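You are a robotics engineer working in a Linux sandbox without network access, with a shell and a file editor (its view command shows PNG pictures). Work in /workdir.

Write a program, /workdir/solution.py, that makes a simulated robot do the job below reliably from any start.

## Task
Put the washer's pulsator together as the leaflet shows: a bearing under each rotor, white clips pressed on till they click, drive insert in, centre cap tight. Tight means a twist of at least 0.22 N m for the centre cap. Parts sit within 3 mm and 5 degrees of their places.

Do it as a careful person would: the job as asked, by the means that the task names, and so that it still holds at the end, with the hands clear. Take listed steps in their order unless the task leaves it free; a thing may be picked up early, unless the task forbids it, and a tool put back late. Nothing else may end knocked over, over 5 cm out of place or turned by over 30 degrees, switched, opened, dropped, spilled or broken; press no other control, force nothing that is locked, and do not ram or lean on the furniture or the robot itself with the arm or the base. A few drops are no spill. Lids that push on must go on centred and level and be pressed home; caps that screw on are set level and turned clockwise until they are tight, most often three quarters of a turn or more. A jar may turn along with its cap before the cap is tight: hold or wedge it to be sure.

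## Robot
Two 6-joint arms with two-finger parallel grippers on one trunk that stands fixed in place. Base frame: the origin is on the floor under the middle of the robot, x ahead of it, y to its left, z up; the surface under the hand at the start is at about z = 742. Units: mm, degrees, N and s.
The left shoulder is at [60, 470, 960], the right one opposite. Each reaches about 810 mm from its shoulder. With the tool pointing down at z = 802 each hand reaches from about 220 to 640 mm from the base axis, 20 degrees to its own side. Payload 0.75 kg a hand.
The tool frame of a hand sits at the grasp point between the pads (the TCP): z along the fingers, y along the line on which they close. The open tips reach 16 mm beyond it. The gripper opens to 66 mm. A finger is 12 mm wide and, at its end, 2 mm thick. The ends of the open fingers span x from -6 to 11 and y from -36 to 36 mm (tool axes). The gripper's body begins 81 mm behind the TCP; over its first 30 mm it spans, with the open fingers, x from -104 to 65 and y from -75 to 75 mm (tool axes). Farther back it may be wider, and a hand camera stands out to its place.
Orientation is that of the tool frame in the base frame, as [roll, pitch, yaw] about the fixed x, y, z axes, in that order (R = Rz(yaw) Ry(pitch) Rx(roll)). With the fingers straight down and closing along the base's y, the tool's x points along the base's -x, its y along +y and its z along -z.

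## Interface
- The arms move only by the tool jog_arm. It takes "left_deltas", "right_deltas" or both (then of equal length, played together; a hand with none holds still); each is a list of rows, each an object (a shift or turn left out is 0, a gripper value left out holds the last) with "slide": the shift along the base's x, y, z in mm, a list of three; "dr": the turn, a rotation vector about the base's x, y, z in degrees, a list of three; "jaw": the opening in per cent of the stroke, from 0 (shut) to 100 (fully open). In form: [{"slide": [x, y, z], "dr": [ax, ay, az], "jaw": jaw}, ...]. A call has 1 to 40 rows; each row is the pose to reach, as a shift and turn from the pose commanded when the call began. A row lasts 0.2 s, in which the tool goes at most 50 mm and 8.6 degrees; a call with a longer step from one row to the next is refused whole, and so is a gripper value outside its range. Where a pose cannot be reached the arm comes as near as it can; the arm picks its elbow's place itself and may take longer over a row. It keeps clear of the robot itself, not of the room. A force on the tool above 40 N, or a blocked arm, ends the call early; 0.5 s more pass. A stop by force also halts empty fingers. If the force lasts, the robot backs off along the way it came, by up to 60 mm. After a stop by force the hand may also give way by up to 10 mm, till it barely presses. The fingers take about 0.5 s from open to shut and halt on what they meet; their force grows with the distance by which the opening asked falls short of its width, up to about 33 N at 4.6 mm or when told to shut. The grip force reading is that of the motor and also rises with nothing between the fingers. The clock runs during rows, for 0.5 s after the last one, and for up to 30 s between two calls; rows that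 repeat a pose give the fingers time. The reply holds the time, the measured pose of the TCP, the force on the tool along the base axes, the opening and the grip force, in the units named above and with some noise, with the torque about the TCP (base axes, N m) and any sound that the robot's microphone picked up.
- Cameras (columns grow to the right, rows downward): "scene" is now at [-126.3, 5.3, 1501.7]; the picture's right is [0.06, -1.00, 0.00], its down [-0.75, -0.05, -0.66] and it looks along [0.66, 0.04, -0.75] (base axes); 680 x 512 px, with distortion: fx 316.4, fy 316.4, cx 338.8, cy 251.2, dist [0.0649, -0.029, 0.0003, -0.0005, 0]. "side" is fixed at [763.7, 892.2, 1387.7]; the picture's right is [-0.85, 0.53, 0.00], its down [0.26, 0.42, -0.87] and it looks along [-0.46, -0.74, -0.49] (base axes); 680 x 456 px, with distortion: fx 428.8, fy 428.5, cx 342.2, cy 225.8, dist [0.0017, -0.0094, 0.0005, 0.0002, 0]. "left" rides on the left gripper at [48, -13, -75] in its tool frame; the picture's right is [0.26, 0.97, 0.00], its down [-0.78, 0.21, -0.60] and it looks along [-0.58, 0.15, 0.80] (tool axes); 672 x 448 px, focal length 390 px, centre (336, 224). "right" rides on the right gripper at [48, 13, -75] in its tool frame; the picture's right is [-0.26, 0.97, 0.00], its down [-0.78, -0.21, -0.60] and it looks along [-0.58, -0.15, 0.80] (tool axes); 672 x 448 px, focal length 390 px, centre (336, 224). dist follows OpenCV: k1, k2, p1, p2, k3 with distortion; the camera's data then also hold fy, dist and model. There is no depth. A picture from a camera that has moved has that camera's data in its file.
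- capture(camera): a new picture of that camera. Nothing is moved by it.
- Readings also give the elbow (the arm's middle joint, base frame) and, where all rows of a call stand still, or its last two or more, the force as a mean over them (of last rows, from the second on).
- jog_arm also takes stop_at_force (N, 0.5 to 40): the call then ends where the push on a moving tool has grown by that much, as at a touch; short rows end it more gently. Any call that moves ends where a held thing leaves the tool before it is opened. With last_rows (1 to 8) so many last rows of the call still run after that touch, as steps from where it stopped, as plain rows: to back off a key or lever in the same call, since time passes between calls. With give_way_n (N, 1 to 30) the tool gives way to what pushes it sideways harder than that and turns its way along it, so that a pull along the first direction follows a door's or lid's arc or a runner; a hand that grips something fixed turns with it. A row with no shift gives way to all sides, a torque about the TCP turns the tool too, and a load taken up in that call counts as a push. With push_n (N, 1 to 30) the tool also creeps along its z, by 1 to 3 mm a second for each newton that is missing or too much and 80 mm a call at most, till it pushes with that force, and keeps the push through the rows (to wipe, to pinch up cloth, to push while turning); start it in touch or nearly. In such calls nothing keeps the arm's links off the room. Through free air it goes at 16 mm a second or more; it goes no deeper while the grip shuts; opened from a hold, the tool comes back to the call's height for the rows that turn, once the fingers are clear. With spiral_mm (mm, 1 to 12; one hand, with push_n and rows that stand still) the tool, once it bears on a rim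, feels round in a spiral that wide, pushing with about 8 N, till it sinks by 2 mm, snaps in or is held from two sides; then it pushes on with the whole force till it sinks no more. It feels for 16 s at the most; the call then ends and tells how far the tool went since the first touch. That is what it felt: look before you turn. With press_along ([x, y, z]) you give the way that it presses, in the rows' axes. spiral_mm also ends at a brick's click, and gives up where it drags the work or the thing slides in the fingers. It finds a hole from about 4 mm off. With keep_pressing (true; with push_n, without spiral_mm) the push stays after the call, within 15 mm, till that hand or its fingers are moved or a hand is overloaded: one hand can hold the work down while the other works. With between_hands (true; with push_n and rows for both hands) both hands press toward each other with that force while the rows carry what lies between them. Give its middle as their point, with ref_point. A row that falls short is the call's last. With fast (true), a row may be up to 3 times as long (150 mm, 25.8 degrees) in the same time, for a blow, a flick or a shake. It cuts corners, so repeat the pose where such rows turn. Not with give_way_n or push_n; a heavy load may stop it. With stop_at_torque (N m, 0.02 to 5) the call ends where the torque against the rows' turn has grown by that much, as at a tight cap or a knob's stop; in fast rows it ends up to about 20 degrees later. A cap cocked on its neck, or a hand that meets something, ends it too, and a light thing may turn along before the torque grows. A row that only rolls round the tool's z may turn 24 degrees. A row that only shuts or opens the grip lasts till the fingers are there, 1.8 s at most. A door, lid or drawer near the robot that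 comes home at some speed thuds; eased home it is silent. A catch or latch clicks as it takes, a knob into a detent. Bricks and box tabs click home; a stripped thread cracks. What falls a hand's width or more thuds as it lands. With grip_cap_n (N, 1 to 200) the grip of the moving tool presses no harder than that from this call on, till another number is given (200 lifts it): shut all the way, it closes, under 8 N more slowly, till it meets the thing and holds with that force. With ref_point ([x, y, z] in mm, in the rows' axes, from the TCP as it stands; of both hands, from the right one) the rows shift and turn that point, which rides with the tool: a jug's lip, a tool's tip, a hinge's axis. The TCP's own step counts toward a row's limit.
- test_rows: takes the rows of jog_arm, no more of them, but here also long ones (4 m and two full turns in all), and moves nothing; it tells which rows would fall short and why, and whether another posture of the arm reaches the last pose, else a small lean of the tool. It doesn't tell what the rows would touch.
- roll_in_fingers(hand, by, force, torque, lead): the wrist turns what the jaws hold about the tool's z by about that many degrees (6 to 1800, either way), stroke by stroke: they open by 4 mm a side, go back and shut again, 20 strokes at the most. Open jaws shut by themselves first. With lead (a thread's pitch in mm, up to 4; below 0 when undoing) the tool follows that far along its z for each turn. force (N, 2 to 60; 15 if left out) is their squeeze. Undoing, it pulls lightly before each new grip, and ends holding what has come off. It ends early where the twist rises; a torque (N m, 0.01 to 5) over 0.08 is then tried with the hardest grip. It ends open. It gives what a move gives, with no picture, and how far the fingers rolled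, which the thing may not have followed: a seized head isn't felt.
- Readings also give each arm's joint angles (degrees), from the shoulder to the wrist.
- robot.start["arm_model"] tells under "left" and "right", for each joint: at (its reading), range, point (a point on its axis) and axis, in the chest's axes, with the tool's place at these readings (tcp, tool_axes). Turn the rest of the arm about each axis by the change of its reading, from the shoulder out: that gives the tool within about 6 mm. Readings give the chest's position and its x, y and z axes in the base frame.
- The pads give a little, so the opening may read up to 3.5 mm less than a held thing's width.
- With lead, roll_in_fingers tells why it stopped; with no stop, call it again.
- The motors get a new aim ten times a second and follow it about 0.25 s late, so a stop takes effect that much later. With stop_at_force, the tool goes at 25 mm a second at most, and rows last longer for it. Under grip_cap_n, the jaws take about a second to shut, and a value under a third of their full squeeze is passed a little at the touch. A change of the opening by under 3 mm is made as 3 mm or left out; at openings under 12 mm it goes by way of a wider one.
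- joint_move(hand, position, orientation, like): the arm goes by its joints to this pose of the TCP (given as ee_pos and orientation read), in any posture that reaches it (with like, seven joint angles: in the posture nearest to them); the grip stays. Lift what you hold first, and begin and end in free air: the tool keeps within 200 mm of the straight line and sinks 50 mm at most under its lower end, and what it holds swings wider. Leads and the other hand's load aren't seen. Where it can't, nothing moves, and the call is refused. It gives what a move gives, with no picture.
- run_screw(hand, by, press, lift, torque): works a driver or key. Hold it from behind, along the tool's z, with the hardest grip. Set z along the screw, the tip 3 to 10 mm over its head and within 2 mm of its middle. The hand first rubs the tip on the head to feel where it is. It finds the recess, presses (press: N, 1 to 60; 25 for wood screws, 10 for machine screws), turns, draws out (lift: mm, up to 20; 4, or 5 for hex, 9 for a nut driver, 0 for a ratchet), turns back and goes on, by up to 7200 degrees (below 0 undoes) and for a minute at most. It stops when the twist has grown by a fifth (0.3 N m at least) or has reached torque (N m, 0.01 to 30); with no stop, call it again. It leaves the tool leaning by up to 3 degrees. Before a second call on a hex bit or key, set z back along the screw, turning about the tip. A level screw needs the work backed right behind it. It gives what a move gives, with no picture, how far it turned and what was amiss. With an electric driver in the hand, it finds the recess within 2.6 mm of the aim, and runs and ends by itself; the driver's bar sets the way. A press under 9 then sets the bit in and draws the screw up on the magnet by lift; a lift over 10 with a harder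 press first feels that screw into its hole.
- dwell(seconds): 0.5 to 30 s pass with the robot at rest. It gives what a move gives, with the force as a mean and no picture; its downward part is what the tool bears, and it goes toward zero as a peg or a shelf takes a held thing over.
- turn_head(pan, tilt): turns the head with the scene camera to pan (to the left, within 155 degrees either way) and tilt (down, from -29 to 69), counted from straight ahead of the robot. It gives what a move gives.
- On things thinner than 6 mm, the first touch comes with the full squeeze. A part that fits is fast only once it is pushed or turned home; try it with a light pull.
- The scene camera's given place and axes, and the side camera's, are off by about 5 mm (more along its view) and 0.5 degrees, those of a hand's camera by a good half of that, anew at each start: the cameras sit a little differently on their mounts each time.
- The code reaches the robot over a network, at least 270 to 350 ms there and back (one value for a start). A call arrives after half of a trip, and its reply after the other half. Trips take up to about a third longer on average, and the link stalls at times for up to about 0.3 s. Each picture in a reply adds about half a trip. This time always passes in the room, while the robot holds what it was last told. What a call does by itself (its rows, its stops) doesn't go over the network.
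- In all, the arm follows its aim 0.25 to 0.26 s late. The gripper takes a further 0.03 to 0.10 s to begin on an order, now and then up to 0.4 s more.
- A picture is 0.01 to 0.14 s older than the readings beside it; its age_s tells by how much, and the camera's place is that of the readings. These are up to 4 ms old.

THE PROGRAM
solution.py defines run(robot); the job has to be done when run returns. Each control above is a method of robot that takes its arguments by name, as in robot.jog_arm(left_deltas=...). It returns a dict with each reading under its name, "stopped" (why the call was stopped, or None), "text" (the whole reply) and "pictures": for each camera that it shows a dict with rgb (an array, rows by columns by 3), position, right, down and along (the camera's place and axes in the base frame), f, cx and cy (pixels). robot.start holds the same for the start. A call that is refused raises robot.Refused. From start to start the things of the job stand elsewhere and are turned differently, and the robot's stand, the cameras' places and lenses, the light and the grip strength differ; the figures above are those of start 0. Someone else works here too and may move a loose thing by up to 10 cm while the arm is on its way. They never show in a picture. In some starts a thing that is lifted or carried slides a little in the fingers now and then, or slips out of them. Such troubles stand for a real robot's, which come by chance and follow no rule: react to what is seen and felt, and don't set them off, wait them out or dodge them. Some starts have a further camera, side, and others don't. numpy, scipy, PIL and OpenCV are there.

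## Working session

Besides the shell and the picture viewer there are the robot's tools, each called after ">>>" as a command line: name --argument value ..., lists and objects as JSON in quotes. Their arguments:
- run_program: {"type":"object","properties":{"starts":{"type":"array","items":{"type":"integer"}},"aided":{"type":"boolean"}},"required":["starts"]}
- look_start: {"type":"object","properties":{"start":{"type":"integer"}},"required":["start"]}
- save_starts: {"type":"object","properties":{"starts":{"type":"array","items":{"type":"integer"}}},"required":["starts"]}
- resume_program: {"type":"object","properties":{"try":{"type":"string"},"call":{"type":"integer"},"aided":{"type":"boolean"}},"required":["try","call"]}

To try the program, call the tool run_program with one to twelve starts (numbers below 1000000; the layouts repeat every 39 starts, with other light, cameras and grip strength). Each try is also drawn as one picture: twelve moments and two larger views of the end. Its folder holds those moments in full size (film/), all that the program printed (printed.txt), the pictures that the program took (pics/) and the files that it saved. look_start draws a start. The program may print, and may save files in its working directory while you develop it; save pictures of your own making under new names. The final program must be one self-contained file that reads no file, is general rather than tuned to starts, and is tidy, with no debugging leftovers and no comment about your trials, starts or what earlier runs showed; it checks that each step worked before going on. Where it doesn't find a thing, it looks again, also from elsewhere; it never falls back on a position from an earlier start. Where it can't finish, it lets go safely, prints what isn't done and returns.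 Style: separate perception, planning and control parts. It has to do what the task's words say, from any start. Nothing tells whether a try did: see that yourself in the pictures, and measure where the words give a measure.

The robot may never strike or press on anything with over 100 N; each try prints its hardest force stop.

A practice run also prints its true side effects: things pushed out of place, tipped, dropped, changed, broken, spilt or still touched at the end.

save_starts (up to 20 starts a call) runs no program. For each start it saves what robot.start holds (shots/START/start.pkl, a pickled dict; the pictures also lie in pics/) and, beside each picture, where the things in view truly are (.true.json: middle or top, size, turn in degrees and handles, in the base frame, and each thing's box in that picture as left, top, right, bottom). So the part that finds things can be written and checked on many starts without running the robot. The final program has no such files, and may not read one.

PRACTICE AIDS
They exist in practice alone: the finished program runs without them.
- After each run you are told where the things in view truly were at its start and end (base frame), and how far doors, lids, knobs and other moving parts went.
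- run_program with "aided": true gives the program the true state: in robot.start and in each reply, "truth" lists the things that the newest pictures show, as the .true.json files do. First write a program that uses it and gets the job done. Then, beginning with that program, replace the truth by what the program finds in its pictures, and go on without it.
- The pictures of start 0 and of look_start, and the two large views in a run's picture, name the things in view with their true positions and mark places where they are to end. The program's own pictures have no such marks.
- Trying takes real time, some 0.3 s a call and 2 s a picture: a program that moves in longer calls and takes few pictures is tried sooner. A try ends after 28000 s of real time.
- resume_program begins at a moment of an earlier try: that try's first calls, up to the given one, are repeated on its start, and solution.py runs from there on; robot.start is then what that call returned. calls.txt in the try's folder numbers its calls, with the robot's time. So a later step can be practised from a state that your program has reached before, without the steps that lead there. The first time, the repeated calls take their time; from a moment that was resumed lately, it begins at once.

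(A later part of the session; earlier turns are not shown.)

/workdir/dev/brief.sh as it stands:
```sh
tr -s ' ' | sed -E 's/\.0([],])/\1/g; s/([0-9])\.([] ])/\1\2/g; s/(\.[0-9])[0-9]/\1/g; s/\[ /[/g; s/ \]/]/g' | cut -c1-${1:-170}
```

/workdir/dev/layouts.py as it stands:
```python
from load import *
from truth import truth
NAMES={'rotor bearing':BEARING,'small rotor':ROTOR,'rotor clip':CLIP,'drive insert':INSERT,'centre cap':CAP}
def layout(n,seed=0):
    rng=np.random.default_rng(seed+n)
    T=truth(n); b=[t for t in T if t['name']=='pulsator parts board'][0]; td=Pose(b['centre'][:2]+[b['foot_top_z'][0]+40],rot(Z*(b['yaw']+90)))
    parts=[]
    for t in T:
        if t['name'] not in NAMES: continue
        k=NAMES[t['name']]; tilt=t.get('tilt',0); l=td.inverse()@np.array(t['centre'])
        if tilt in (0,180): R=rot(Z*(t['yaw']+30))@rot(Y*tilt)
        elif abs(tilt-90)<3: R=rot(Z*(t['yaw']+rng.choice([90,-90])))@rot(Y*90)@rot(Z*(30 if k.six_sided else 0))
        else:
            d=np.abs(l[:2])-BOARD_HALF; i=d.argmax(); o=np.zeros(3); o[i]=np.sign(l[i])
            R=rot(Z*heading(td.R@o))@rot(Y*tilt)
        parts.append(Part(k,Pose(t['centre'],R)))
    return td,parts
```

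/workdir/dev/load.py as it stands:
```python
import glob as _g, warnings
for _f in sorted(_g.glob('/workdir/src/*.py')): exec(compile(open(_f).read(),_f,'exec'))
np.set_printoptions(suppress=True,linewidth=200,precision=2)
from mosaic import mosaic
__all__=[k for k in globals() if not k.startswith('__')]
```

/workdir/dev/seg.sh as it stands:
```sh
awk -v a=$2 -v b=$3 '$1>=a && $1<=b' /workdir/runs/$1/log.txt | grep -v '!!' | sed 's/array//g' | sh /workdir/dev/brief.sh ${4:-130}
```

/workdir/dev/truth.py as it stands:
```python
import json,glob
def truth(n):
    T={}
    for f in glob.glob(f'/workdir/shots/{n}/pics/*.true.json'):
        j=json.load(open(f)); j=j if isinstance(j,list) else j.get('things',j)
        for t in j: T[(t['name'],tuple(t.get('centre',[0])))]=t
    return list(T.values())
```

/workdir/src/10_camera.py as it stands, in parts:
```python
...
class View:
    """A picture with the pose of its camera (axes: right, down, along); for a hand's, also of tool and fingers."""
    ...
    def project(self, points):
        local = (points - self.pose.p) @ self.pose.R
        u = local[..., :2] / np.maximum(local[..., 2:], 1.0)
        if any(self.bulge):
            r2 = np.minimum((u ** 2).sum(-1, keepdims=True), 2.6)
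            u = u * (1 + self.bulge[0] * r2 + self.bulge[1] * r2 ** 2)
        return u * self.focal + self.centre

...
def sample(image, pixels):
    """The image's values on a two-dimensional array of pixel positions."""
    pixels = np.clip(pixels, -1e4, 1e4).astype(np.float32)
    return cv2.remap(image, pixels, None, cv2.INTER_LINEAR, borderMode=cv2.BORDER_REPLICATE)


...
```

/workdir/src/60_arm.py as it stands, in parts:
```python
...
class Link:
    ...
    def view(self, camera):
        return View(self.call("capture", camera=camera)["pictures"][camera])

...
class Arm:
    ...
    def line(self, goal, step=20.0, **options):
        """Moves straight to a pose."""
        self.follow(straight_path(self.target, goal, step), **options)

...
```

>>> run_program --starts '[120,132,141,125,128,130,131,133,134,135,136,123]' --aided true

```text
start 120: the program ran to its end; ended at 6829 s after 2471 calls; force stops 4, the hardest at 52 N; side effects: rotor clip on the floor; picture: runs/035_start120/film.png
truly, at the start (base frame, mm): rotor bearing middle [430.0, 222.0, 767.0], turned -91.0 degrees; small rotor middle [397.0, 425.0, 770.0], turned 179.0 degrees; rotor bearing middle [520.0, 220.0, 767.0], turned -91.0 degrees; small rotor middle [568.0, 311.0, 770.0], turned -27.0 degrees; rotor bearing middle [610.0, 218.0, 767.0], turned -91.0 degrees; small rotor middle [587.0, 414.0, 770.0], turned 9.0 degrees; drive insert middle [600.0, -308.0, 773.0], turned -93.0 degrees; rotor clip middle [365.0, -296.0, 765.0], turned -118.0 degrees; rotor clip middle [324.0, -354.0, 753.0], turned -42.0 degrees; rotor clip middle [711.0, 151.0, 753.0], turned 23.0 degrees; centre cap middle [564.0, -380.0, 774.0], turned 164.0 degrees; pulsator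 disc middle [524.0, 5.0, 792.0], turned -91.0 degrees; pulsator parts board middle [524.0, 5.0, 760.0], turned -91.0 degrees
truly, at the end (base frame, mm): rotor bearing middle [579.0, -26.0, 789.0], turned 168.0 degrees; small rotor middle [455.0, 61.0, 804.0], turned -23.0 degrees; rotor bearing middle [455.0, 61.0, 789.0], turned 142.0 degrees; small rotor middle [441.0, -90.0, 804.0], turned -108.0 degrees; rotor bearing middle [441.0, -91.0, 789.0], turned -41.0 degrees; small rotor middle [580.0, -27.0, 804.0], turned 34.0 degrees; drive insert middle [491.0, -19.0, 799.0], turned 24.0 degrees; rotor clip middle [579.0, -26.0, 822.0], turned 175.0 degrees; rotor clip middle [365.0, -328.0, 17.0], turned 65.0 degrees; rotor clip middle [711.0, 151.0, 753.0], turned 23.0 degrees; centre cap middle [492.0, -19.0, 802.0], turned 24.0 degrees
far bearing: the right arm stopped: stopped in row 5 (right hand): the held thing left the tool; the commanded pose is now the measured one
far bearing: the right arm stopped: stopped in row 5 (right hand): the force on the tool passed its limit at 42 N (the readings are from after the stop); the commanded pose is now the measured one
right bearing: the right arm stopped: stopped in row 3 (right hand): the force on the tool passed its limit at 48 N (the readings are from after the stop); the commanded pose is now the measured one
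far rotor: the rotor is no longer where it was
far clip: the right arm stopped: stopped in row 1 (right hand): the force on the tool passed its limit at 52 N (the readings are from after the stop); the commanded pose is now the measured one
far clip: the right arm stopped: stopped in row 1 (right hand): the force on the tool passed its limit at 48 N (the readings are from after the stop); the commanded pose is now the measured one
Stopped: no clip was found within reach. Not done: left clip, right clip.

start 132: the program ran to its end; ended at 3566 s after 1486 calls; force stops 2, the hardest at 49 N; side effects: rotor on the floor; picture: runs/035_start132/film.png
truly, at the start (base frame, mm): rotor bearing middle [459.0, 203.0, 758.0], turned -95.0 degrees; small rotor middle [382.0, 228.0, 756.0], turned 101.0 degrees; rotor bearing middle [549.0, 195.0, 758.0], turned -95.0 degrees; small rotor middle [509.0, 374.0, 761.0], turned 73.0 degrees; rotor bearing middle [638.0, 187.0, 758.0], turned -95.0 degrees; small rotor middle [603.0, 257.0, 761.0], turned -22.0 degrees; drive insert middle [470.0, -230.0, 764.0], turned -47.0 degrees; rotor clip middle [639.0, -225.0, 756.0], turned 77.0 degrees; rotor clip middle [349.0, -238.0, 749.0], turned 120.0 degrees; rotor clip middle [522.0, -274.0, 756.0], turned 175.0 degrees; centre cap middle [374.0, -375.0, 765.0], turned 177.0 degrees; pulsator disc middle [539.0, -20.0, 783.0], turned -95.0 degrees; pulsator parts board middle [539.0, -20.0, 751.0], turned -95.0 degrees
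truly, at the end (base frame, mm): small rotor middle [365.0, 227.0, 26.0], turned 90.0 degrees; small rotor middle [478.0, 39.0, 795.0], turned -161.0 degrees; rotor bearing middle [454.0, -111.0, 780.0], turned -91.0 degrees; small rotor middle [596.0, -56.0, 795.0], turned 132.0 degrees; rotor clip middle [602.0, -250.0, 756.0], turned 75.0 degrees; rotor clip middle [315.0, -238.0, 747.0], turned 83.0 degrees; rotor clip middle [484.0, -295.0, 756.0], turned 173.0 degrees; centre cap middle [509.0, -42.0, 793.0], turned -65.0 degrees
left bearing: the left arm stopped: stopped in row 2 (left hand): the held thing left the tool; the commanded pose is now the measured one
left bearing: the left arm stopped: stopped in row 3 (left hand): the force on the tool passed its limit at 49 N (the readings are from after the stop); the commanded pose is now the measured one
left bearing: the left arm stopped: stopped in row 4 (left hand): the force on the tool passed its limit at 44 N (the readings are from after the stop); the commanded pose is now the measured one
far rotor: the rotor is no longer where it was
Stopped: no rotor was found within reach. Not done: right rotor, far clip, left clip, right clip.

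start 141: the program ran to its end; ended at 1841 s after 908 calls; force stops 0; side effects: none; picture: runs/035_start141/film.png
truly, at the start (base frame, mm): rotor bearing middle [492.0, 266.0, 767.0], turned -85.0 degrees; small rotor middle [459.0, 328.0, 770.0], turned 100.0 degrees; rotor bearing middle [582.0, 273.0, 767.0], turned -85.0 degrees; small rotor middle [607.0, 358.0, 770.0], turned 28.0 degrees; rotor bearing middle [671.0, 281.0, 767.0], turned -85.0 degrees; small rotor middle [733.0, 459.0, 770.0], turned 103.0 degrees; drive insert middle [429.0, -110.0, 761.0], turned -117.0 degrees; rotor clip middle [666.0, -210.0, 766.0], turned -176.0 degrees; rotor clip middle [410.0, 87.0, 754.0], turned 177.0 degrees; rotor clip middle [558.0, -200.0, 766.0], turned -180.0 degrees; centre cap middle [597.0, -262.0, 775.0], turned 169.0 degrees; pulsator disc middle [609.0, 60.0, 793.0], turned -85.0 degrees; pulsator parts board middle [609.0, 60.0, 760.0], turned -85.0 degrees
truly, at the end (base frame, mm): small rotor middle [527.0, 149.0, 804.0], turned -135.0 degrees; rotor bearing middle [539.0, -3.0, 789.0], turned -145.0 degrees; small rotor middle [664.0, 84.0, 804.0], turned 48.0 degrees; small rotor middle [698.0, 477.0, 770.0], turned 103.0 degrees; rotor clip middle [638.0, -192.0, 766.0], turned -176.0 degrees; rotor clip middle [404.0, 87.0, 754.0], turned 176.0 degrees; rotor clip middle [530.0, -184.0, 766.0], turned -179.0 degrees; centre cap middle [576.0, 77.0, 803.0], turned 85.0 degrees
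Stopped: no rotor was found within reach. Not done: right rotor, far clip, left clip, right clip.

start 125: the program ran to its end; ended at 2414 s after 1215 calls; force stops 0; side effects: none; picture: runs/035_start125/film.png
truly, at the start (base frame, mm): rotor bearing middle [403.0, 207.0, 753.0], turned -100.0 degrees; small rotor middle [346.0, 273.0, 753.0], turned 67.0 degrees; rotor bearing middle [492.0, 191.0, 753.0], turned -100.0 degrees; small rotor middle [364.0, 395.0, 752.0], turned 136.0 degrees; rotor bearing middle [580.0, 175.0, 753.0], turned -100.0 degrees; small rotor middle [553.0, 358.0, 756.0], turned -107.0 degrees; drive insert middle [610.0, -237.0, 742.0], turned 68.0 degrees; rotor clip middle [626.0, -81.0, 739.0], turned 120.0 degrees; rotor clip middle [262.0, -46.0, 739.0], turned 129.0 degrees; rotor clip middle [516.0, -360.0, 751.0], turned 80.0 degrees; centre cap middle [567.0, -293.0, 760.0], turned -99.0 degrees; pulsator disc middle [463.0, -22.0, 778.0], turned -100.0 degrees; pulsator parts board middle [463.0, -22.0, 746.0], turned -100.0 degrees
truly, at the end (base frame, mm): rotor bearing middle [549.0, -40.0, 775.0], turned -41.0 degrees; small rotor middle [434.0, 59.0, 790.0], turned 141.0 degrees; rotor bearing middle [433.0, 59.0, 775.0], turned 23.0 degrees; small rotor middle [405.0, -90.0, 790.0], turned -96.0 degrees; rotor bearing middle [405.0, -91.0, 775.0], turned 174.0 degrees; small rotor middle [549.0, -40.0, 790.0], turned 136.0 degrees; drive insert middle [462.0, -23.0, 785.0], turned -160.0 degrees; rotor clip middle [626.0, -81.0, 739.0], turned 120.0 degrees; rotor clip middle [433.0, 59.0, 808.0], turned -178.0 degrees; rotor clip middle [549.0, -40.0, 808.0], turned 145.0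 degrees; centre cap middle [462.0, -24.0, 788.0], turned -143.0 degrees
drive insert: the drive insert did not go in
Stopped: no clip was found within reach. Not done: right clip.

start 128: the program ran to its end; ended at 1895 s after 890 calls; force stops 0; side effects: none; picture: runs/035_start128/film.png
truly, at the start (base frame, mm): rotor bearing middle [358.0, 274.0, 754.0], turned -86.0 degrees; small rotor middle [385.0, 386.0, 757.0], turned -101.0 degrees; rotor bearing middle [448.0, 280.0, 754.0], turned -86.0 degrees; small rotor middle [480.0, 442.0, 757.0], turned -91.0 degrees; rotor bearing middle [538.0, 287.0, 754.0], turned -86.0 degrees; small rotor middle [590.0, 385.0, 757.0], turned 55.0 degrees; drive insert middle [526.0, -297.0, 760.0], turned -72.0 degrees; rotor clip middle [556.0, -180.0, 752.0], turned 84.0 degrees; rotor clip middle [564.0, -95.0, 752.0], turned -9.0 degrees; rotor clip middle [310.0, -147.0, 740.0], turned 59.0 degrees; centre cap middle [610.0, -287.0, 761.0], turned 65.0 degrees; pulsator disc middle [473.0, 67.0, 779.0], turned -86.0 degrees; pulsator parts board middle [473.0, 67.0, 747.0], turned -86.0 degrees
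truly, at the end (base frame, mm): small rotor middle [433.0, -12.0, 791.0], turned -67.0 degrees; small rotor middle [561.0, 71.0, 791.0], turned -72.0 degrees; small rotor middle [424.0, 141.0, 791.0], turned -76.0 degrees; rotor clip middle [560.0, 72.0, 809.0], turned -106.0 degrees; rotor clip middle [424.0, 140.0, 809.0], turned -34.0 degrees; rotor clip middle [433.0, -12.0, 809.0], turned -87.0 degrees; centre cap middle [473.0, 66.0, 789.0], turned 156.0 degrees

start 130: the program ran to its end; ended at 2093 s after 997 calls; force stops 0; side effects: none; picture: runs/035_start130/film.png
truly, at the start (base frame, mm): rotor bearing middle [326.0, 241.0, 760.0], turned -75.0 degrees; small rotor middle [246.0, 393.0, 763.0], turned 15.0 degrees; rotor bearing middle [413.0, 264.0, 760.0], turned -75.0 degrees; small rotor middle [337.0, 462.0, 762.0], turned 67.0 degrees; rotor bearing middle [500.0, 287.0, 760.0], turned -75.0 degrees; small rotor middle [338.0, 362.0, 763.0], turned 179.0 degrees; drive insert middle [470.0, -349.0, 766.0], turned 117.0 degrees; rotor clip middle [558.0, -340.0, 759.0], turned 109.0 degrees; rotor clip middle [515.0, -250.0, 759.0], turned -172.0 degrees; rotor clip middle [370.0, -154.0, 759.0], turned -112.0 degrees; centre cap middle [670.0, -131.0, 768.0], turned 28.0 degrees; pulsator disc middle [477.0, 59.0, 785.0], turned -75.0 degrees; pulsator parts board middle [477.0, 59.0, 753.0], turned -75.0 degrees
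truly, at the end (base frame, mm): small rotor middle [453.0, -27.0, 797.0], turned -166.0 degrees; small rotor middle [414.0, 120.0, 797.0], turned -21.0 degrees; small rotor middle [562.0, 80.0, 797.0], turned 75.0 degrees; rotor clip middle [415.0, 121.0, 815.0], turned -161.0 degrees; rotor clip middle [453.0, -27.0, 815.0], turned 33.0 degrees; rotor clip middle [562.0, 80.0, 815.0], turned -70.0 degrees; centre cap middle [477.0, 58.0, 795.0], turned 71.0 degrees
right clip: the clip is no longer where it was

start 131: the program ran to its end; ended at 3145 s after 1020 calls; force stops 0; side effects: drive insert on the floor; picture: runs/035_start131/film.png
truly, at the start (base frame, mm): rotor bearing middle [316.0, 221.0, 757.0], turned -79.0 degrees; small rotor middle [257.0, 334.0, 760.0], turned 139.0 degrees; rotor bearing middle [404.0, 238.0, 757.0], turned -79.0 degrees; small rotor middle [473.0, 470.0, 757.0], turned -11.0 degrees; rotor bearing middle [492.0, 255.0, 757.0], turned -79.0 degrees; small rotor middle [491.0, 363.0, 760.0], turned 33.0 degrees; drive insert middle [292.0, -102.0, 746.0], turned -176.0 degrees; rotor clip middle [635.0, -337.0, 755.0], turned -89.0 degrees; rotor clip middle [585.0, -203.0, 755.0], turned 160.0 degrees; rotor clip middle [505.0, -334.0, 755.0], turned 19.0 degrees; centre cap middle [397.0, -272.0, 764.0], turned -149.0 degrees; pulsator disc middle [455.0, 29.0, 782.0], turned -79.0 degrees; pulsator parts board middle [455.0, 29.0, 750.0], turned -79.0 degrees; pulsator leaflet middle [782.0, 112.0, 869.0], turned -92.0 degrees
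truly, at the end (base frame, mm): rotor bearing middle [316.0, 221.0, 757.0], turned -79.0 degrees; small rotor middle [257.0, 334.0, 760.0], turned 139.0 degrees; rotor bearing middle [404.0, 238.0, 757.0], turned -79.0 degrees; small rotor middle [473.0, 470.0, 757.0], turned -12.0 degrees; rotor bearing middle [492.0, 255.0, 757.0], turned -79.0 degrees; small rotor middle [491.0, 363.0, 760.0], turned 33.0 degrees; drive insert middle [552.0, -49.0, 6.0], turned -93.0 degrees; rotor clip middle [635.0, -337.0, 755.0], turned -89.0 degrees; rotor clip middle [585.0, -203.0, 755.0], turned 160.0 degrees; rotor clip middle [505.0, -334.0, 755.0], turned 19.0 degrees; centre cap middle [418.0, -354.0, 764.0], turned -149.0 degrees
drive insert: the drive insert has turned too far in the fingers
drive insert: the drive insert did not stay where it was put
Stopped: no drive insert was found within reach. Not done: drive insert, centre cap, far bearing, left bearing, right bearing, far rotor, left rotor, right rotor, far clip, left clip, right clip.

start 133: the program ran to its end; ended at 2088 s after 1087 calls; force stops 0; side effects: none; picture: runs/035_start133/film.png
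truly, at the start (base frame, mm): rotor bearing middle [404.0, 271.0, 757.0], turned -100.0 degrees; small rotor middle [409.0, 466.0, 760.0], turned -99.0 degrees; rotor bearing middle [493.0, 255.0, 757.0], turned -100.0 degrees; small rotor middle [439.0, 330.0, 760.0], turned 65.0 degrees; rotor bearing middle [582.0, 239.0, 757.0], turned -100.0 degrees; small rotor middle [653.0, 334.0, 760.0], turned 101.0 degrees; drive insert middle [461.0, -290.0, 763.0], turned 40.0 degrees; rotor clip middle [404.0, -191.0, 756.0], turned 139.0 degrees; rotor clip middle [302.0, -307.0, 756.0], turned -178.0 degrees; rotor clip middle [357.0, -115.0, 756.0], turned -112.0 degrees; centre cap middle [527.0, -263.0, 765.0], turned 3.0 degrees; pulsator disc middle [465.0, 41.0, 783.0], turned -100.0 degrees; pulsator parts board middle [465.0, 41.0, 750.0], turned -100.0 degrees
truly, at the end (base frame, mm): small rotor middle [552.0, 25.0, 794.0], turned 102.0 degrees; small rotor middle [436.0, 125.0, 794.0], turned 86.0 degrees; small rotor middle [408.0, -25.0, 794.0], turned 64.0 degrees; drive insert middle [465.0, 42.0, 789.0], turned -161.0 degrees; rotor clip middle [436.0, 125.0, 813.0], turned -130.0 degrees; rotor clip middle [407.0, -25.0, 813.0], turned 23.0 degrees; rotor clip middle [551.0, 25.0, 813.0], turned -125.0 degrees; centre cap middle [465.0, 42.0, 793.0], turned -37.0 degrees
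far bearing: the far bearing is not home

start 134: the program ran to its end; ended at 1884 s after 911 calls; force stops 0; side effects: none; picture: runs/035_start134/film.png
truly, at the start (base frame, mm): rotor bearing middle [400.0, 194.0, 753.0], turned -92.0 degrees; small rotor middle [617.0, 281.0, 756.0], turned -4.0 degrees; rotor bearing middle [490.0, 191.0, 753.0], turned -92.0 degrees; small rotor middle [318.0, 232.0, 751.0], turned -117.0 degrees; rotor bearing middle [580.0, 187.0, 753.0], turned -92.0 degrees; small rotor middle [534.0, 250.0, 756.0], turned -86.0 degrees; drive insert middle [338.0, -291.0, 759.0], turned -14.0 degrees; rotor clip middle [317.0, -140.0, 745.0], turned 153.0 degrees; rotor clip middle [413.0, -333.0, 752.0], turned -179.0 degrees; rotor clip middle [404.0, -434.0, 752.0], turned 112.0 degrees; centre cap middle [611.0, -341.0, 761.0], turned -173.0 degrees; pulsator disc middle [492.0, -25.0, 778.0], turned -92.0 degrees; pulsator parts board middle [492.0, -25.0, 746.0], turned -92.0 degrees
truly, at the end (base frame, mm): small rotor middle [578.0, -31.0, 790.0], turned 7.0 degrees; small rotor middle [442.0, -99.0, 790.0], turned 35.0 degrees; small rotor middle [450.0, 53.0, 790.0], turned -120.0 degrees; rotor clip middle [442.0, -100.0, 808.0], turned 38.0 degrees; rotor clip middle [450.0, 52.0, 808.0], turned 102.0 degrees; rotor clip middle [578.0, -31.0, 808.0], turned -137.0 degrees; centre cap middle [490.0, -26.0, 788.0], turned -96.0 degrees

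start 135: the program ran to its end; ended at 3554 s after 1142 calls; force stops 0; side effects: none; picture: runs/035_start135/film.png
truly, at the start (base frame, mm): rotor bearing middle [438.0, 297.0, 764.0], turned -100.0 degrees; small rotor middle [369.0, 339.0, 762.0], turned -57.0 degrees; rotor bearing middle [526.0, 282.0, 764.0], turned -100.0 degrees; small rotor middle [668.0, 472.0, 765.0], turned -147.0 degrees; rotor bearing middle [615.0, 266.0, 764.0], turned -100.0 degrees; small rotor middle [497.0, 371.0, 767.0], turned 153.0 degrees; drive insert middle [413.0, -382.0, 753.0], turned -8.0 degrees; rotor clip middle [658.0, -138.0, 750.0], turned 35.0 degrees; rotor clip middle [387.0, -111.0, 762.0], turned 3.0 degrees; rotor clip middle [318.0, -101.0, 762.0], turned -11.0 degrees; centre cap middle [533.0, -220.0, 771.0], turned 42.0 degrees; pulsator disc middle [500.0, 68.0, 789.0], turned -100.0 degrees; pulsator parts board middle [500.0, 68.0, 757.0], turned -100.0 degrees; teal t-shirt middle [714.0, -332.0, 773.0], its own corners (two of the hem, then the upper outer ends) [[770.0, -326.0, 745.0], [747.0, -385.0, 745.0], [705.0, -432.0, 745.0], [672.0, -309.0, 744.0]], the middle of its top edge [709.0, -386.0, 771.0], 21% lying open
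truly, at the end (base frame, mm): rotor bearing middle [438.0, 297.0, 764.0], turned -100.0 degrees; small rotor middle [369.0, 339.0, 762.0], turned -57.0 degrees; rotor bearing middle [526.0, 282.0, 764.0], turned -100.0 degrees; small rotor middle [668.0, 473.0, 764.0], turned -147.0 degrees; rotor bearing middle [615.0, 267.0, 764.0], turned -100.0 degrees; small rotor middle [497.0, 371.0, 767.0], turned 153.0 degrees; drive insert middle [500.0, 75.0, 803.0], turned -175.0 degrees; rotor clip middle [658.0, -138.0, 750.0], turned 35.0 degrees; rotor clip middle [387.0, -111.0, 762.0], turned 3.0 degrees; rotor clip middle [318.0, -101.0, 762.0], turned -11.0 degrees; centre cap middle [533.0, -220.0, 771.0], turned 42.0 degrees
drive insert: the drive insert has turned too far in the fingers
drive insert: the drive insert has turned too far in the fingers
drive insert: the drive insert did not stay on its seat
Stopped: no drive insert was found within reach. Not done: drive insert, centre cap, far bearing, left bearing, right bearing, far rotor, left rotor, right rotor, far clip, left clip, right clip.

start 136: the program ran to its end; ended at 2331 s after 1126 calls; force stops 0; side effects: none; picture: runs/035_start136/film.png
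truly, at the start (base frame, mm): rotor bearing middle [466.0, 146.0, 761.0], turned -93.0 degrees; small rotor middle [469.0, 305.0, 764.0], turned 85.0 degrees; rotor bearing middle [556.0, 141.0, 761.0], turned -93.0 degrees; small rotor middle [514.0, 205.0, 764.0], turned -100.0 degrees; rotor bearing middle [646.0, 135.0, 761.0], turned -93.0 degrees; small rotor middle [691.0, 239.0, 764.0], turned 38.0 degrees; drive insert middle [608.0, -253.0, 767.0], turned -117.0 degrees; rotor clip middle [688.0, -330.0, 760.0], turned -163.0 degrees; rotor clip middle [381.0, -300.0, 760.0], turned 7.0 degrees; rotor clip middle [438.0, -524.0, 748.0], turned 141.0 degrees; centre cap middle [483.0, -377.0, 769.0], turned -163.0 degrees; pulsator disc middle [553.0, -75.0, 786.0], turned -93.0 degrees; pulsator parts board middle [553.0, -75.0, 754.0], turned -93.0 degrees
truly, at the end (base frame, mm): rotor bearing middle [618.0, -97.0, 783.0], turned -66.0 degrees; small rotor middle [495.0, -7.0, 799.0], turned -145.0 degrees; rotor bearing middle [495.0, -7.0, 784.0], turned -80.0 degrees; small rotor middle [618.0, -96.0, 798.0], turned -141.0 degrees; rotor bearing middle [478.0, -158.0, 783.0], turned -115.0 degrees; small rotor middle [479.0, -158.0, 798.0], turned -137.0 degrees; rotor clip middle [495.0, -7.0, 816.0], turned -108.0 degrees; rotor clip middle [618.0, -97.0, 816.0], turned -61.0 degrees; rotor clip middle [478.0, -158.0, 816.0], turned -84.0 degrees; centre cap middle [530.0, -87.0, 796.0], turned -66.0 degrees

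start 123: the program ran to its end; ended at 1868 s after 930 calls; force stops 0; side effects: none; picture: runs/035_start123/film.png
truly, at the start (base frame, mm): rotor bearing middle [251.0, 361.0, 760.0], turned -77.0 degrees; small rotor middle [205.0, 424.0, 763.0], turned -91.0 degrees; rotor bearing middle [339.0, 382.0, 760.0], turned -77.0 degrees; small rotor middle [372.0, 480.0, 763.0], turned -58.0 degrees; rotor bearing middle [427.0, 402.0, 760.0], turned -77.0 degrees; small rotor middle [378.0, 610.0, 761.0], turned 173.0 degrees; drive insert middle [431.0, -181.0, 766.0], turned -127.0 degrees; rotor clip middle [397.0, -275.0, 750.0], turned 15.0 degrees; rotor clip middle [445.0, -109.0, 759.0], turned -8.0 degrees; rotor clip middle [330.0, -179.0, 759.0], turned 105.0 degrees; centre cap middle [583.0, 12.0, 768.0], turned -12.0 degrees; pulsator disc middle [397.0, 175.0, 785.0], turned -77.0 degrees; pulsator parts board middle [397.0, 175.0, 753.0], turned -77.0 degrees; pulsator leaflet middle [714.0, 267.0, 873.0], turned -87.0 degrees
truly, at the end (base frame, mm): small rotor middle [370.0, 92.0, 797.0], turned -65.0 degrees; small rotor middle [484.0, 193.0, 797.0], turned 24.0 degrees; small rotor middle [339.0, 241.0, 797.0], turned 75.0 degrees; drive insert middle [397.0, 175.0, 792.0], turned -19.0 degrees; rotor clip middle [369.0, 92.0, 815.0], turned -97.0 degrees; rotor clip middle [483.0, 192.0, 815.0], turned -86.0 degrees; rotor clip middle [339.0, 241.0, 815.0], turned 13.0 degrees; centre cap middle [397.0, 175.0, 795.0], turned -18.0 degrees; pulsator disc middle [397.0, 175.0, 785.0], turned -79.0 degrees; pulsator parts board middle [397.0, 175.0, 753.0], turned -77.0 degrees
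```

```bash
cd /workdir; python3 dev/res.py 033 7
```

```text
(no output)
```

```bash
cd /workdir; python3 dev/res.py 035 6 | cut -c1-170; grep " pull " runs/035_start120/log.txt | cut -c1-120
```

```text
120(L3) 2470 RESULT ['left clip', 'right clip'] 6822.0 snaps 1 miss 0 strokes 12 moved 3 xfers 12 ['left clip:[131, -76, 30, 0]', 'right clip:[131, 77, 30, 0]']
     53   !! ['heard: thud']
     693   !! ['stopped in row 5 (right hand): the held thing left the tool; the commanded pose is now the measured one']
     693 TROUBLE the right arm stopped: stopped in row 5 (right hand): the held thing left the tool; the commanded pose is now the measured one
     928   !! ['stopped in row 5 (right hand): the force on the tool passed its limit at 42 N (the readings are from after the stop); the commanded pose is
     928 TROUBLE the right arm stopped: stopped in row 5 (right hand): the force on the tool passed its limit at 42 N (the readings are from after the stop
     1183   !! ['stopped in row 3 (right hand): the force on the tool passed its limit at 48 N (the readings are from after the stop); the commanded pose i
123(L6) 929 RESULT [] 1862.8 snaps 3 miss 0 strokes 4 moved 5 xfers 11 []
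125(L8) 1214 RESULT ['right clip'] 2407.3 snaps 2 miss 9 strokes 5 moved 3 xfers 11 ['right clip:[0, 152, 30, 0]']
     343 TROUBLE the drive insert did not go in
128(L11) 889 RESULT [] 1886.6 snaps 3 miss 0 strokes 7 moved 1 xfers 12 []
130(L13) 996 RESULT [] 2084.8 snaps 3 miss 0 strokes 5 moved 3 xfers 12 []
     924 TROUBLE the clip is no longer where it was
131(L14) 1019 RESULT ['drive insert', 'centre cap', 'far bearing', 'left bearin snaps 0 miss 6 strokes 0 moved 4 xfers 2 ['drive insert:[82, -94, -784, 90]', 'centre cap:
     376 TROUBLE the drive insert has turned too far in the fingers
     396   !! ['heard: thud, thud']
     401 TROUBLE the drive insert did not stay where it was put
132(L15) 1485 RESULT ['right rotor', 'far clip', 'left clip', 'right clip'] 355 snaps 0 miss 1 strokes 5 moved 4 xfers 10 ['right rotor:[1, 151, 7, 0]', 'far clip:[36, -1
     561   !! ['heard: thud, thud']
     639   !! ['stopped in row 2 (left hand): the held thing left the tool; the commanded pose is now the measured one']
     639 TROUBLE the left arm stopped: stopped in row 2 (left hand): the held thing left the tool; the commanded pose is now the measured one
     723   !! ['stopped in row 3 (left hand): the force on the tool passed its limit at 49 N (the readings are from after the stop); the commanded pose is 
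     723 TROUBLE the left arm stopped: stopped in row 3 (left hand): the force on the tool passed its limit at 49 N (the readings are from after the stop);
     778   !! ['stopped in row 4 (left hand): the force on the tool passed its limit at 44 N (the readings are from after the stop); the commanded pose is 
133(L16) 1086 RESULT [] 2081.4 snaps 3 miss 3 strokes 6 moved 2 xfers 11 []
     586 TROUBLE the far bearing is not home
134(L17) 910 RESULT [] 1876.6 snaps 3 miss 2 strokes 5 moved 3 xfers 11 []
135(L18) 1141 RESULT ['drive insert', 'centre cap', 'far bearing', 'left bearin snaps 0 miss 5 strokes 0 moved 3 xfers 3 ['drive insert:[-1, 6, 6, 62]', 'centre cap:[83, 
     161 TROUBLE the drive insert has turned too far in the fingers
     316 TROUBLE the drive insert has turned too far in the fingers
     415 TROUBLE the drive insert did not stay on its seat
     539   !! ["right hand out of reach, approached as far as the arm can: row 5 (row 5: the arm would meet the robot's body; short by 2.0 mm and 10.0 degr
     543   !! ['right hand out of reach, approached as far as the arm can: row 26 (row 26: joint 6 at its end (1 is at the shoulder); short by 4.0 mm and 9
     578   !! ["right hand out of reach, approached as far as the arm can: row 23 (row 23: the arm would meet the robot's body; short by 4.0 mm and 10.0 de
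136(L19) 1125 RESULT [] 2323.9 snaps 3 miss 0 strokes 8 moved 7 xfers 15 []
141(L24) 907 RESULT ['right rotor', 'far clip', 'left clip', 'right clip'] 1834 snaps 0 miss 0 strokes 5 moved 0 xfers 7 ['right rotor:[1, 152, 7, 0]', 'far clip:[-258, 2
  44 pull 9.4 [28.31 22.22 -2.27] [ 0.55 -0.81 -2.27] [19.49 14.99 -4.43]
  45 pull 9.4 [23.15 20.22 -2.25] [-1.59 -0.31 -2.25] [16.89 13.69 -3.16]
  46 pull 9.4 [21.01 18.24 -2.34] [-0.7   0.22 -2.34] [17.77 14.7  -4.26]
  47 pull 9.4 [16.9  16.06 -2.35] [-1.79  0.55 -2.35] [16.22 14.42 -3.41]
  48 pull 9.4 [12.97 14.03 -2.38] [-2.7   1.03 -2.38] [15.14 14.22 -3.47]
  49 pull 9.4 [10.12 11.97 -2.29] [-2.52  1.48 -2.29] [15.85 15.13 -3.94]
  50 pull 9.4 [ 7.71  9.91 -2.19] [-1.91  1.93 -2.19] [15.74 14.74 -4.01]
  51 pull 9.4 [ 4.26  7.17 -2.23] [-2.33  1.7  -2.23] [14.71 13.91 -3.39]
  52 pull 9.4 [ 1.44  4.7  -2.13] [-2.13  1.74 -2.13] [15.95 14.69 -4.07]
  53 pull 9.4 [-1.59  2.26 -2.06] [-2.14  1.8  -2.06] [14.33 14.   -3.34]
```

```bash
cd /workdir && sh dev/seg.sh 035_start131 30 402 150 | grep -E "insert|hand|gap|lowered|nudged|MISSED|TROUBLE|again|!!" | head -50; echo;  sh dev/seg.sh 035_start135 30 416 150 | grep -E "insert|hand|gap|lowered|MISSED|TROUBLE|again|!!" | head -50
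```

```text
 75 inspect drive insert [-185 -97 -29] tilt 90 0.8 ('err', ([-0., 1., 0]), 90)
 77 inspect drive insert [-185 -96 -29] tilt 90 0.6 ('err', ([-0., 1., 1]), 90)
 143 == drive insert right -80 16.5 False 477.3
 146 again [-0.9 0.7 1.0] [-0 -0.0 0.1] 0.8
 152 again [-0.0 -0.4 0.1] [-0.0 -0.0 -0.1] 0.8
 153 gap 17.8
 155 hand [-0.0 0.0 0.1] 0.7 free [-0.7 -0.0 1.2] [0.0 -0.7 -0.0] 0.8 gap 17.8 (([-0.5, -3.1, -0.8]), 90)
 157 hand [-0.0 -0.0 0.1] 0.7 free [-0.6 -0.1 1.1] [-0.9 -0.6 -0.0] 0.8 gap 17.8 (([-0.6, -2.9, -0.2]), 90)
 169 inspect drive insert [-120 -139 -17] tilt 90 0.7 ('err', ([-0., 0., 1]), 90)
 171 inspect drive insert [-120 -138 -17] tilt 90 0.7 ('err', ([-0., 1., 0]), 90)
 171 == drive insert right -50 4.5 True 543.5
 173 again [-0.6 -0.4 -0.1] [0 0 -0.1] 0.7
 179 again [0.0 0.1 0.1] [-0 0 0.0] 0.8
 180 gap 20.3
 182 hand [-0.0 0.3 -0.1] 0.2 free [1.1 0.7 -0.8] [-0.3 3.3 -0.7] 0.2 gap 20.3 (([-2 , -1.2, 1.6]), 90)
 185 hand [-0.0 0.3 -0.0] 0.2 MOVED [4.1 -0.2 4.3] [0 23.9 0.2] 0.3 gap 20.3 (([-2 , -1.6, 1.2]), 180)
 206 lowered 11.2 [0.3 0.7 4.2] [0.1 1.8]
 207 nudged 4.0 10.9 [-4.4 -2.6 5.7] [-0.2 2.0]
 208 nudged 8.0 10.9 [1.9 3.4 9.4] [-0.3 1.9]
 209 MISSED (([0.2, -4.1, 12.4]), 155)
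 212 hand [-0.0 0.1 -0] 0.2 free [2.6 0.0 0.5] [0.1 11.1 -0.2] 0.2 gap 20.3 (([-1.4, -7.2, 2.8]), 155)
 241 lowered 10.9 [0.4 0.7 5.2] [0.3 1.8]
 242 nudged 4.0 10.5 [1.1 1.4 6.7] [-0.4 2.8]
 243 nudged 8.0 10.3 [-3.2 -2.9 9.9] [-0.6 3]
 244 MISSED (([-0.5, -2.9, 12.4]), 154)
 247 hand [0.1 -0.0 0.0] 0.2 free [-3.3 -0.3 1.2] [-0.1 -12.1 0.1] 0.2 gap 20.3 (([-1.1, -7.6, 3.4]), 152)
 282 lowered 11.1 [-2.8 -2.0 5.6] [0.5 1.5]
 283 nudged 4.0 10.6 [-1.3 -1.3 7.5] [-0.1 2.6]
 284 nudged 8.0 9.9 [-3.1 -2.2 10.4] [-0.7 3.9]
 285 MISSED (([-0.5, -2.9, 12.4]), 148)
 288 hand [0.3 -0.1 0.2] 0.2 free [2.1 -0.2 2.7] [0.0 11.7 -0.2] 0.2 gap 20.3 (([-0.9, -9.1, 3.7]), 148)
 303 lowered 10.7 [0.2 1.0 4.8] [0.6 1.5]
 304 nudged 4.0 9.8 [-2.8 -2.2 5.2] [-0.7 2.5]
 305 nudged 8.0 9.8 [-0.0 0.2 9.7] [-0.7 2.6]
 306 MISSED (([-0.7, -3.9, 12.4]), 147)
 309 hand [0.2 -0.1 0.1] 0.1 free [-5.5 0.4 -4.8] [-0.0 -31.6 -0.4] 0.2 gap 20.3 (([-0.2, -8.6, 3.7]), 147)
 348 lowered 10.7 [-1.3 -1.2 3.3] [0.1 0.6]
 349 nudged 4.0 10.4 [-5 -4.4 4.2] [-0.5 2.0]
 350 nudged 8.0 10.2 [-0.8 -0.2 8.9] [-0.6 2.2]
 351 MISSED (([0.8, -6.2, 12.4]), 145)
 354 hand [0.1 -0.4 0.0] 0.1 MOVED [0.2 2.6 3.7] [-0.0 -0.9 0.2] 0.2 gap 20.3 (([-0.5, -9.4, 4.6]), 145)
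 370 lowered 9.4 [0.6 0.5 5.0] [-0.6 0.4]
 371 nudged 4.0 9.2 [-5.0 -5 6.5] [-1.1 0.5]
 372 nudged 8.0 8.8 [4.3 3.9 12.1] [-1.6 1.4]
 373 MISSED (([-3.8, -9.4, 15.4]), 142)
 376 hand [0.3 0.2 0.1] 0.1 MOVED [-10.3 -0.8 -3.8] [0.1 -42.6 0.7] 0.2 gap 20.3 (([-2.1, -12.1, 8.5]), 141)
 376 TROUBLE the drive insert has turned too far in the fingers
 380 hand [-0.0 -0.1 -0.0] 0.1 MOVED [-6.9 -5.9 -11.9] [0.6 -38.8 -0.5] 0.2 gap 20.3 (([-7.5, -4.7, 5.8]), 94)
 401 TROUBLE the drive insert did not stay where it was put

 65 inspect drive insert [-8 -458 -30] tilt 90 0.7 ('err', ([-0., 0., 0]), 90)
 67 inspect drive insert [-9 -459 -31] tilt 90 0.5 ('err', ([-2., -1., -1]), 90)
 141 == drive insert right -50 4.5 True 444.5
 144 again [0.2 -0.4 0.4] [0 -0 -0.4] 0.6
 150 again [0.4 1.5 -0.8] [0 0 1.1] 0.6
 156 again [-0.1 -0.2 0.0] [0 0 -0.3] 0.6
 157 gap 20.4
 159 hand [-0.3 0.4 -0.3] 0.1 free [-0.0 0.6 -0.3] [-0.0 1.6 -0.5] 0.2 gap 20.4 (([-7.5, -3.2, 4.3]), 90)
 161 hand [-0.0 -0.1 -0.0] 0.2 MOVED [2.6 -0.3 4.0] [0.1 19.3 -0.0] 0.3 gap 20.4 (([-1.9, -5.4, 0.2]), 1)
 161 TROUBLE the drive insert has turned too far in the fingers
 165 hand [0.0 -0.3 0.0] 0.3 free [0.6 -0.5 3.7] [-0.0 8.0 0.0] 0.2 gap 19.9 (([-6.5, -5.4, 7.5]), 105)
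 180 inspect drive insert [-44 -350 -17] tilt 90 0.8 ('err', ([-0., 1., 1]), 90)
 182 inspect drive insert [-45 -351 -18] tilt 90 0.7 ('err', ([-1., 1., -1]), 90)
 184 on seat drive insert 4.5 0.0 0 TRUE (([-43.7, -350.9, -31.6]), 90)
 184 on seat drive insert 2.5 0.1 14 TRUE (([-43.7, -350.9, -31.6]), 90)
 187 on seat drive insert 0.9 0.1 0 TRUE (([-43.7, -350.9, -31.6]), 90)
 187 on seat drive insert 1.7 0.1 14 TRUE (([-43.7, -350.9, -31.6]), 90)
 190 on seat drive insert 18.2 0.1 0 TRUE (([-43.7, -350.9, -31.6]), 90)
 190 on seat drive insert 15.6 0.0 12 TRUE (([-43.7, -350.9, -31.6]), 90)
 190 == drive insert right -50 4.5 True 563.2
 193 again [0.0 -1.1 0.5] [-0 -0 0.5] 0.7
 199 again [-0.2 0.8 0.0] [-0 -0 0.0] 0.7
 200 gap 20.4
 202 hand [0.1 0.0 0.1] 0.2 free [2.2 0.1 3.9] [-0.1 18.2 0.1] 0.2 gap 20.4 (([-6.5, -4.3, 2.7]), 90)
 205 hand [0.1 -0.0 0.1] 0.2 free [3.1 -0.2 5.3] [0.1 21.4 -0.2] 0.2 gap 20.4 (([-1.1, -5.8, 0.7]), 180)
 225 lowered 13.6 [-5.0 -7.9 2] [1.9 1.4]
 228 MISSED (([-0.1, 0.9, 10.4]), 174)
 231 hand [0.2 0.2 0.2] 0.2 free [-0.6 0.5 -0.7] [-0.3 -5.8 -1.5] 0.2 gap 20.2 (([-2.1, -5.6, 1.2]), 174)
 240 lowered 11.7 [-4.4 -8.0 3.7] [1.0 1.2]
 243 MISSED (([-0.1, 0.9, 10.4]), 172)
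 246 hand [0.0 -0.0 0] 0.2 free [-0.6 0.4 -1.9] [-0.3 -7.6 -1.6] 0.2 gap 20.2 (([-3.7, -5.1, 1.5]), 172)
 272 lowered 14.6 [-3.7 -6.1 1.8] [2.8 2.2]
 275 MISSED (([-0.1, 0.9, 10.4]), 172)
 278 hand [0.0 -0.1 0.0] 0.2 free [-1.1 0.2 -1.1] [-0.0 -8.1 -1.7] 0.2 gap 19.9 (([-3.4, -5.6, 1.2]), 172)
 310 lowered 13.8 [-5.6 -8.6 3.2] [2.0 2.4]
 313 MISSED (([1.9, 0.3, 11.4]), 168)
 316 hand [0.8 -0.0 1.0] 0.3 MOVED [0.1 0.1 -0.5] [-1.2 -12.1 0.6] 0.7 gap 18.0 (([-1.3, -5.9, 0.3]), 168)
 316 TROUBLE the drive insert has turned too far in the fingers
 320 hand [-0.0 -0.0 -0.0] 0.6 free [-0.4 -0.1 0.5] [-0.1 -0.6 0.3] 0.7 gap 18.0 (([-2.2, -3.5, 0.2]), 89)
 332 inspect drive insert [-138 -99 -17] tilt 90 0.7 ('err', ([-1., 1., 1]), 90)
 334 inspect drive insert [-136 -98 -18] tilt 90 0.6 ('err', ([1., 1., -0]), 90)
 336 on seat drive insert 1.2 0.1 0 TRUE (([-136.8, -99.2, -31.6]), 90)
 336 on seat drive insert 0.9 0.1 11 TRUE (([-136.8, -99.2, -31.6]), 90)
 339 on seat drive insert 18.3 0.0 0 TRUE (([-136.8, -99.2, -31.6]), 90)
 339 on seat drive insert 1.2 0.1 11 TRUE (([-136.8, -99.2, -31.6]), 90)
 341 on seat drive insert 17.9 0.0 0 TRUE (([-136.8, -99.2, -31.6]), 90)
 341 on seat drive insert 22.3 0.1 13 TRUE (([-136.8, -99.2, -31.6]), 90)
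 341 == drive insert left -50 4.6 True 827.9
 343 again [-2.6 -1.3 1.7] [-0 -0.0 -0.2] 0.7
 349 again [-0.6 0.0 0.2] [-0 -0.0 -0.2] 0.6
```

```bash
cd /workdir/dev && cat fits.py; python3 fits.py 035_131:again:179:179 035_131:hand:182:212 035_135:again:199:199 035_135:hand:202:205 035_135:hand:316:316
```

```text
from rd import *
def fits(run,what=None,lo=0,hi=1e9):
    last=None
    for d in records(run):
        if d['tag']=='look': last=d
        elif d['tag']=='fit' and (what is None or d['what'] in what) and lo<=d['n']<=hi: yield d,view_of(run,last)
if __name__=='__main__':
    ims=[]
    for a in sys.argv[1:]:
        run,what,lo,hi=a.split(':')
        for d,v in fits(run.replace('_','_start'),what.split(',') if what else None,int(lo),int(hi)):
            k=BYNAME[d['kind']]; ps=P(d['pose']); ims.append(crop(v,[(k,ps)],(k.radius*2+30)*390/(v.pose.inverse()@ps.p)[2],240,text=f"{run} {d['what']} {k.outline.match(v,ps)[0]:.2f}"))
    sheet(ims[:20],'a',min(5,len(ims)))
```

View /workdir/tmp/a.png

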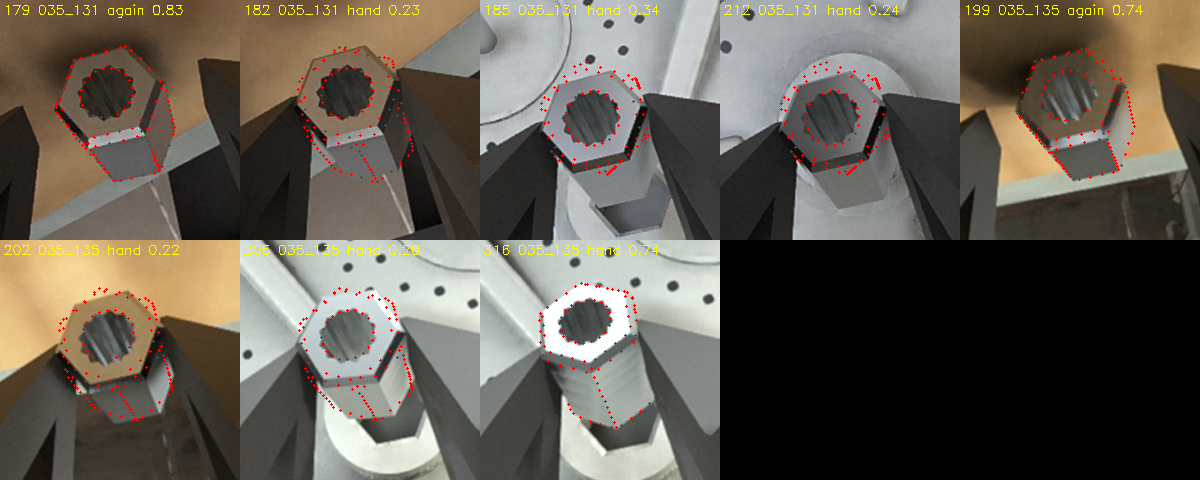

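```bash
cd /workdir/dev && cat > top.py <<'E'
from layouts import *
import pickle,sys
ims=[]
for n in map(int,sys.argv[1:]):
    td,parts=layout(n); v=View(pickle.load(open(f'/workdir/shots/{n}/start.pkl','rb'))['pictures']['scene'])
    gx,gy=np.meshgrid(np.arange(350,-330,-2.5),np.arange(700,-700,-2.5),indexing='ij')
    im=sample(v.rgb,v.project(td@np.dstack([gx,gy,np.full_like(gx,-40)]))).copy()
    for x in (-160,-200,-250): cv2.line(im,(0,int((350-x)/2.5)),(40,int((350-x)/2.5)),(255,0,0),1)
    cv2.putText(im,str(n),(3,14),0,.5,(255,255,0),1); ims.append(im)
cv2.imwrite('/workdir/tmp/a.png',np.vstack([np.hstack(ims[i:i+2]) for i in range(0,len(ims),2)])[...,::-1])
E
python3 top.py 120 132 141 125; cd ..; sh dev/seg.sh 035_start132 500 565 130 | grep -vE "come down|press " | tail -12;  grep "inspect rotor" runs/035_start132/log.txt | head -4; grep -E "inspect rotor|== .*rotor" runs/035_start141/log.txt | cut -c1-100;  grep -E "inspect clip|== .*clip" runs/035_start125/log.txt | cut -c1-100
```

```text
 542 again [0.5 -0.0 0.9] [0 0 -0] 0.8
 542 grasp miss [-1.5 0.7 2.0]
 548 again [0.0 -0.0 -0.1] [0 0 -0] 0.8
 548 grasp miss [0.2 0 2.4]
 554 again [0.2 -0.3 0.0] [0 0 -0] 0.8
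 554 grasp miss [-2.0 1.1 1.6]
 560 again [0.0 0.3 -0.2] [0 0 -0] 0.8
 560 grasp miss [-0.8 0.0 2.1]
 561 gap 24.6
 563 hand [0.7 1.7 0.2] 0.6 MOVED [0.2 2.7 0.7] [-0.1 -4.9 -0.0] 0.8 gap 24.6 (([1.9, -1.1, 4.3]), 0)
 565 hand [-0.1 0.0 -0.0] 0.8 free [-0.2 0.0 0.1] [-0.1 -1.6 -0.0] 0.8 gap 24.6 (([4.1, 0.7, 6]), 4)
 565 sight [-2.5 1.4 -0.8] [0.1 -0.2 -0.1]
 145 inspect rotor [ 45. 289. -15.] tilt 0 0.91 ('err', array([5., 5., 1.]), 0)
 165 inspect rotor [-61. 393. -16.] tilt 1 0.84 ('err', array([ 1.,  2., -1.]), 0)
 167 inspect rotor [-185.  246.  -30.] tilt 0 0.82 ('err', array([ 1.,  1., -2.]), 0)
1076 inspect rotor [-124.  135.  -17.] tilt 0 0.9 ('err', array([ 7.,  9., -1.]), 0)
 151 inspect rotor [-121.  280.  -15.] tilt 0 0.86 ('err', array([2., 2., 1.]), 0)
 171 inspect rotor [165. 384. -35.] tilt 180 0.6 ('err', array([  2.,  -0., -19.]), 0)
 173 inspect rotor [165. 383. -33.] tilt 180 0.62 ('err', array([  2.,  -1., -18.]), 0)
 189 inspect rotor [ 29. 294. -15.] tilt 0 0.8 ('err', array([ 2., -0.,  1.]), 0)
 784 == far rotor left -45 1.27 True 1581.3
 842 == left rotor left -10 0.0 True 1682.2
 900 inspect rotor [166. 383. -34.] tilt 180 0.6 ('err', array([  9.,  -4., -19.]), 0)
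 902 inspect rotor [165. 383. -33.] tilt 180 0.62 ('err', array([  9.,  -5., -17.]), 0)
  39 inspect clip [-237. -346.  -29.] tilt 124 0.63 ('err', array([ -93., -276.,    4.]), 0)
  50 inspect clip [ 116. -321.  -20.] tilt 0 0.92 ('err', array([6., 2., 0.]), 0)
  67 inspect clip [171. -29. -33.] tilt 0 0.73 ('err', array([ 0.,  1., -1.]), 0)
  82 inspect clip [-192.  -60.  -33.] tilt 0 0.9 ('err', array([ 1., -2., -1.]), 0)
1053 == far clip right -30 0.76 True 2043.3
1085 == left clip left -5 0.12 True 2107.4
1209 inspect clip [171. -28. -33.] tilt 0 0.88 ('err', array([-2., -3., -0.]), 0)
```

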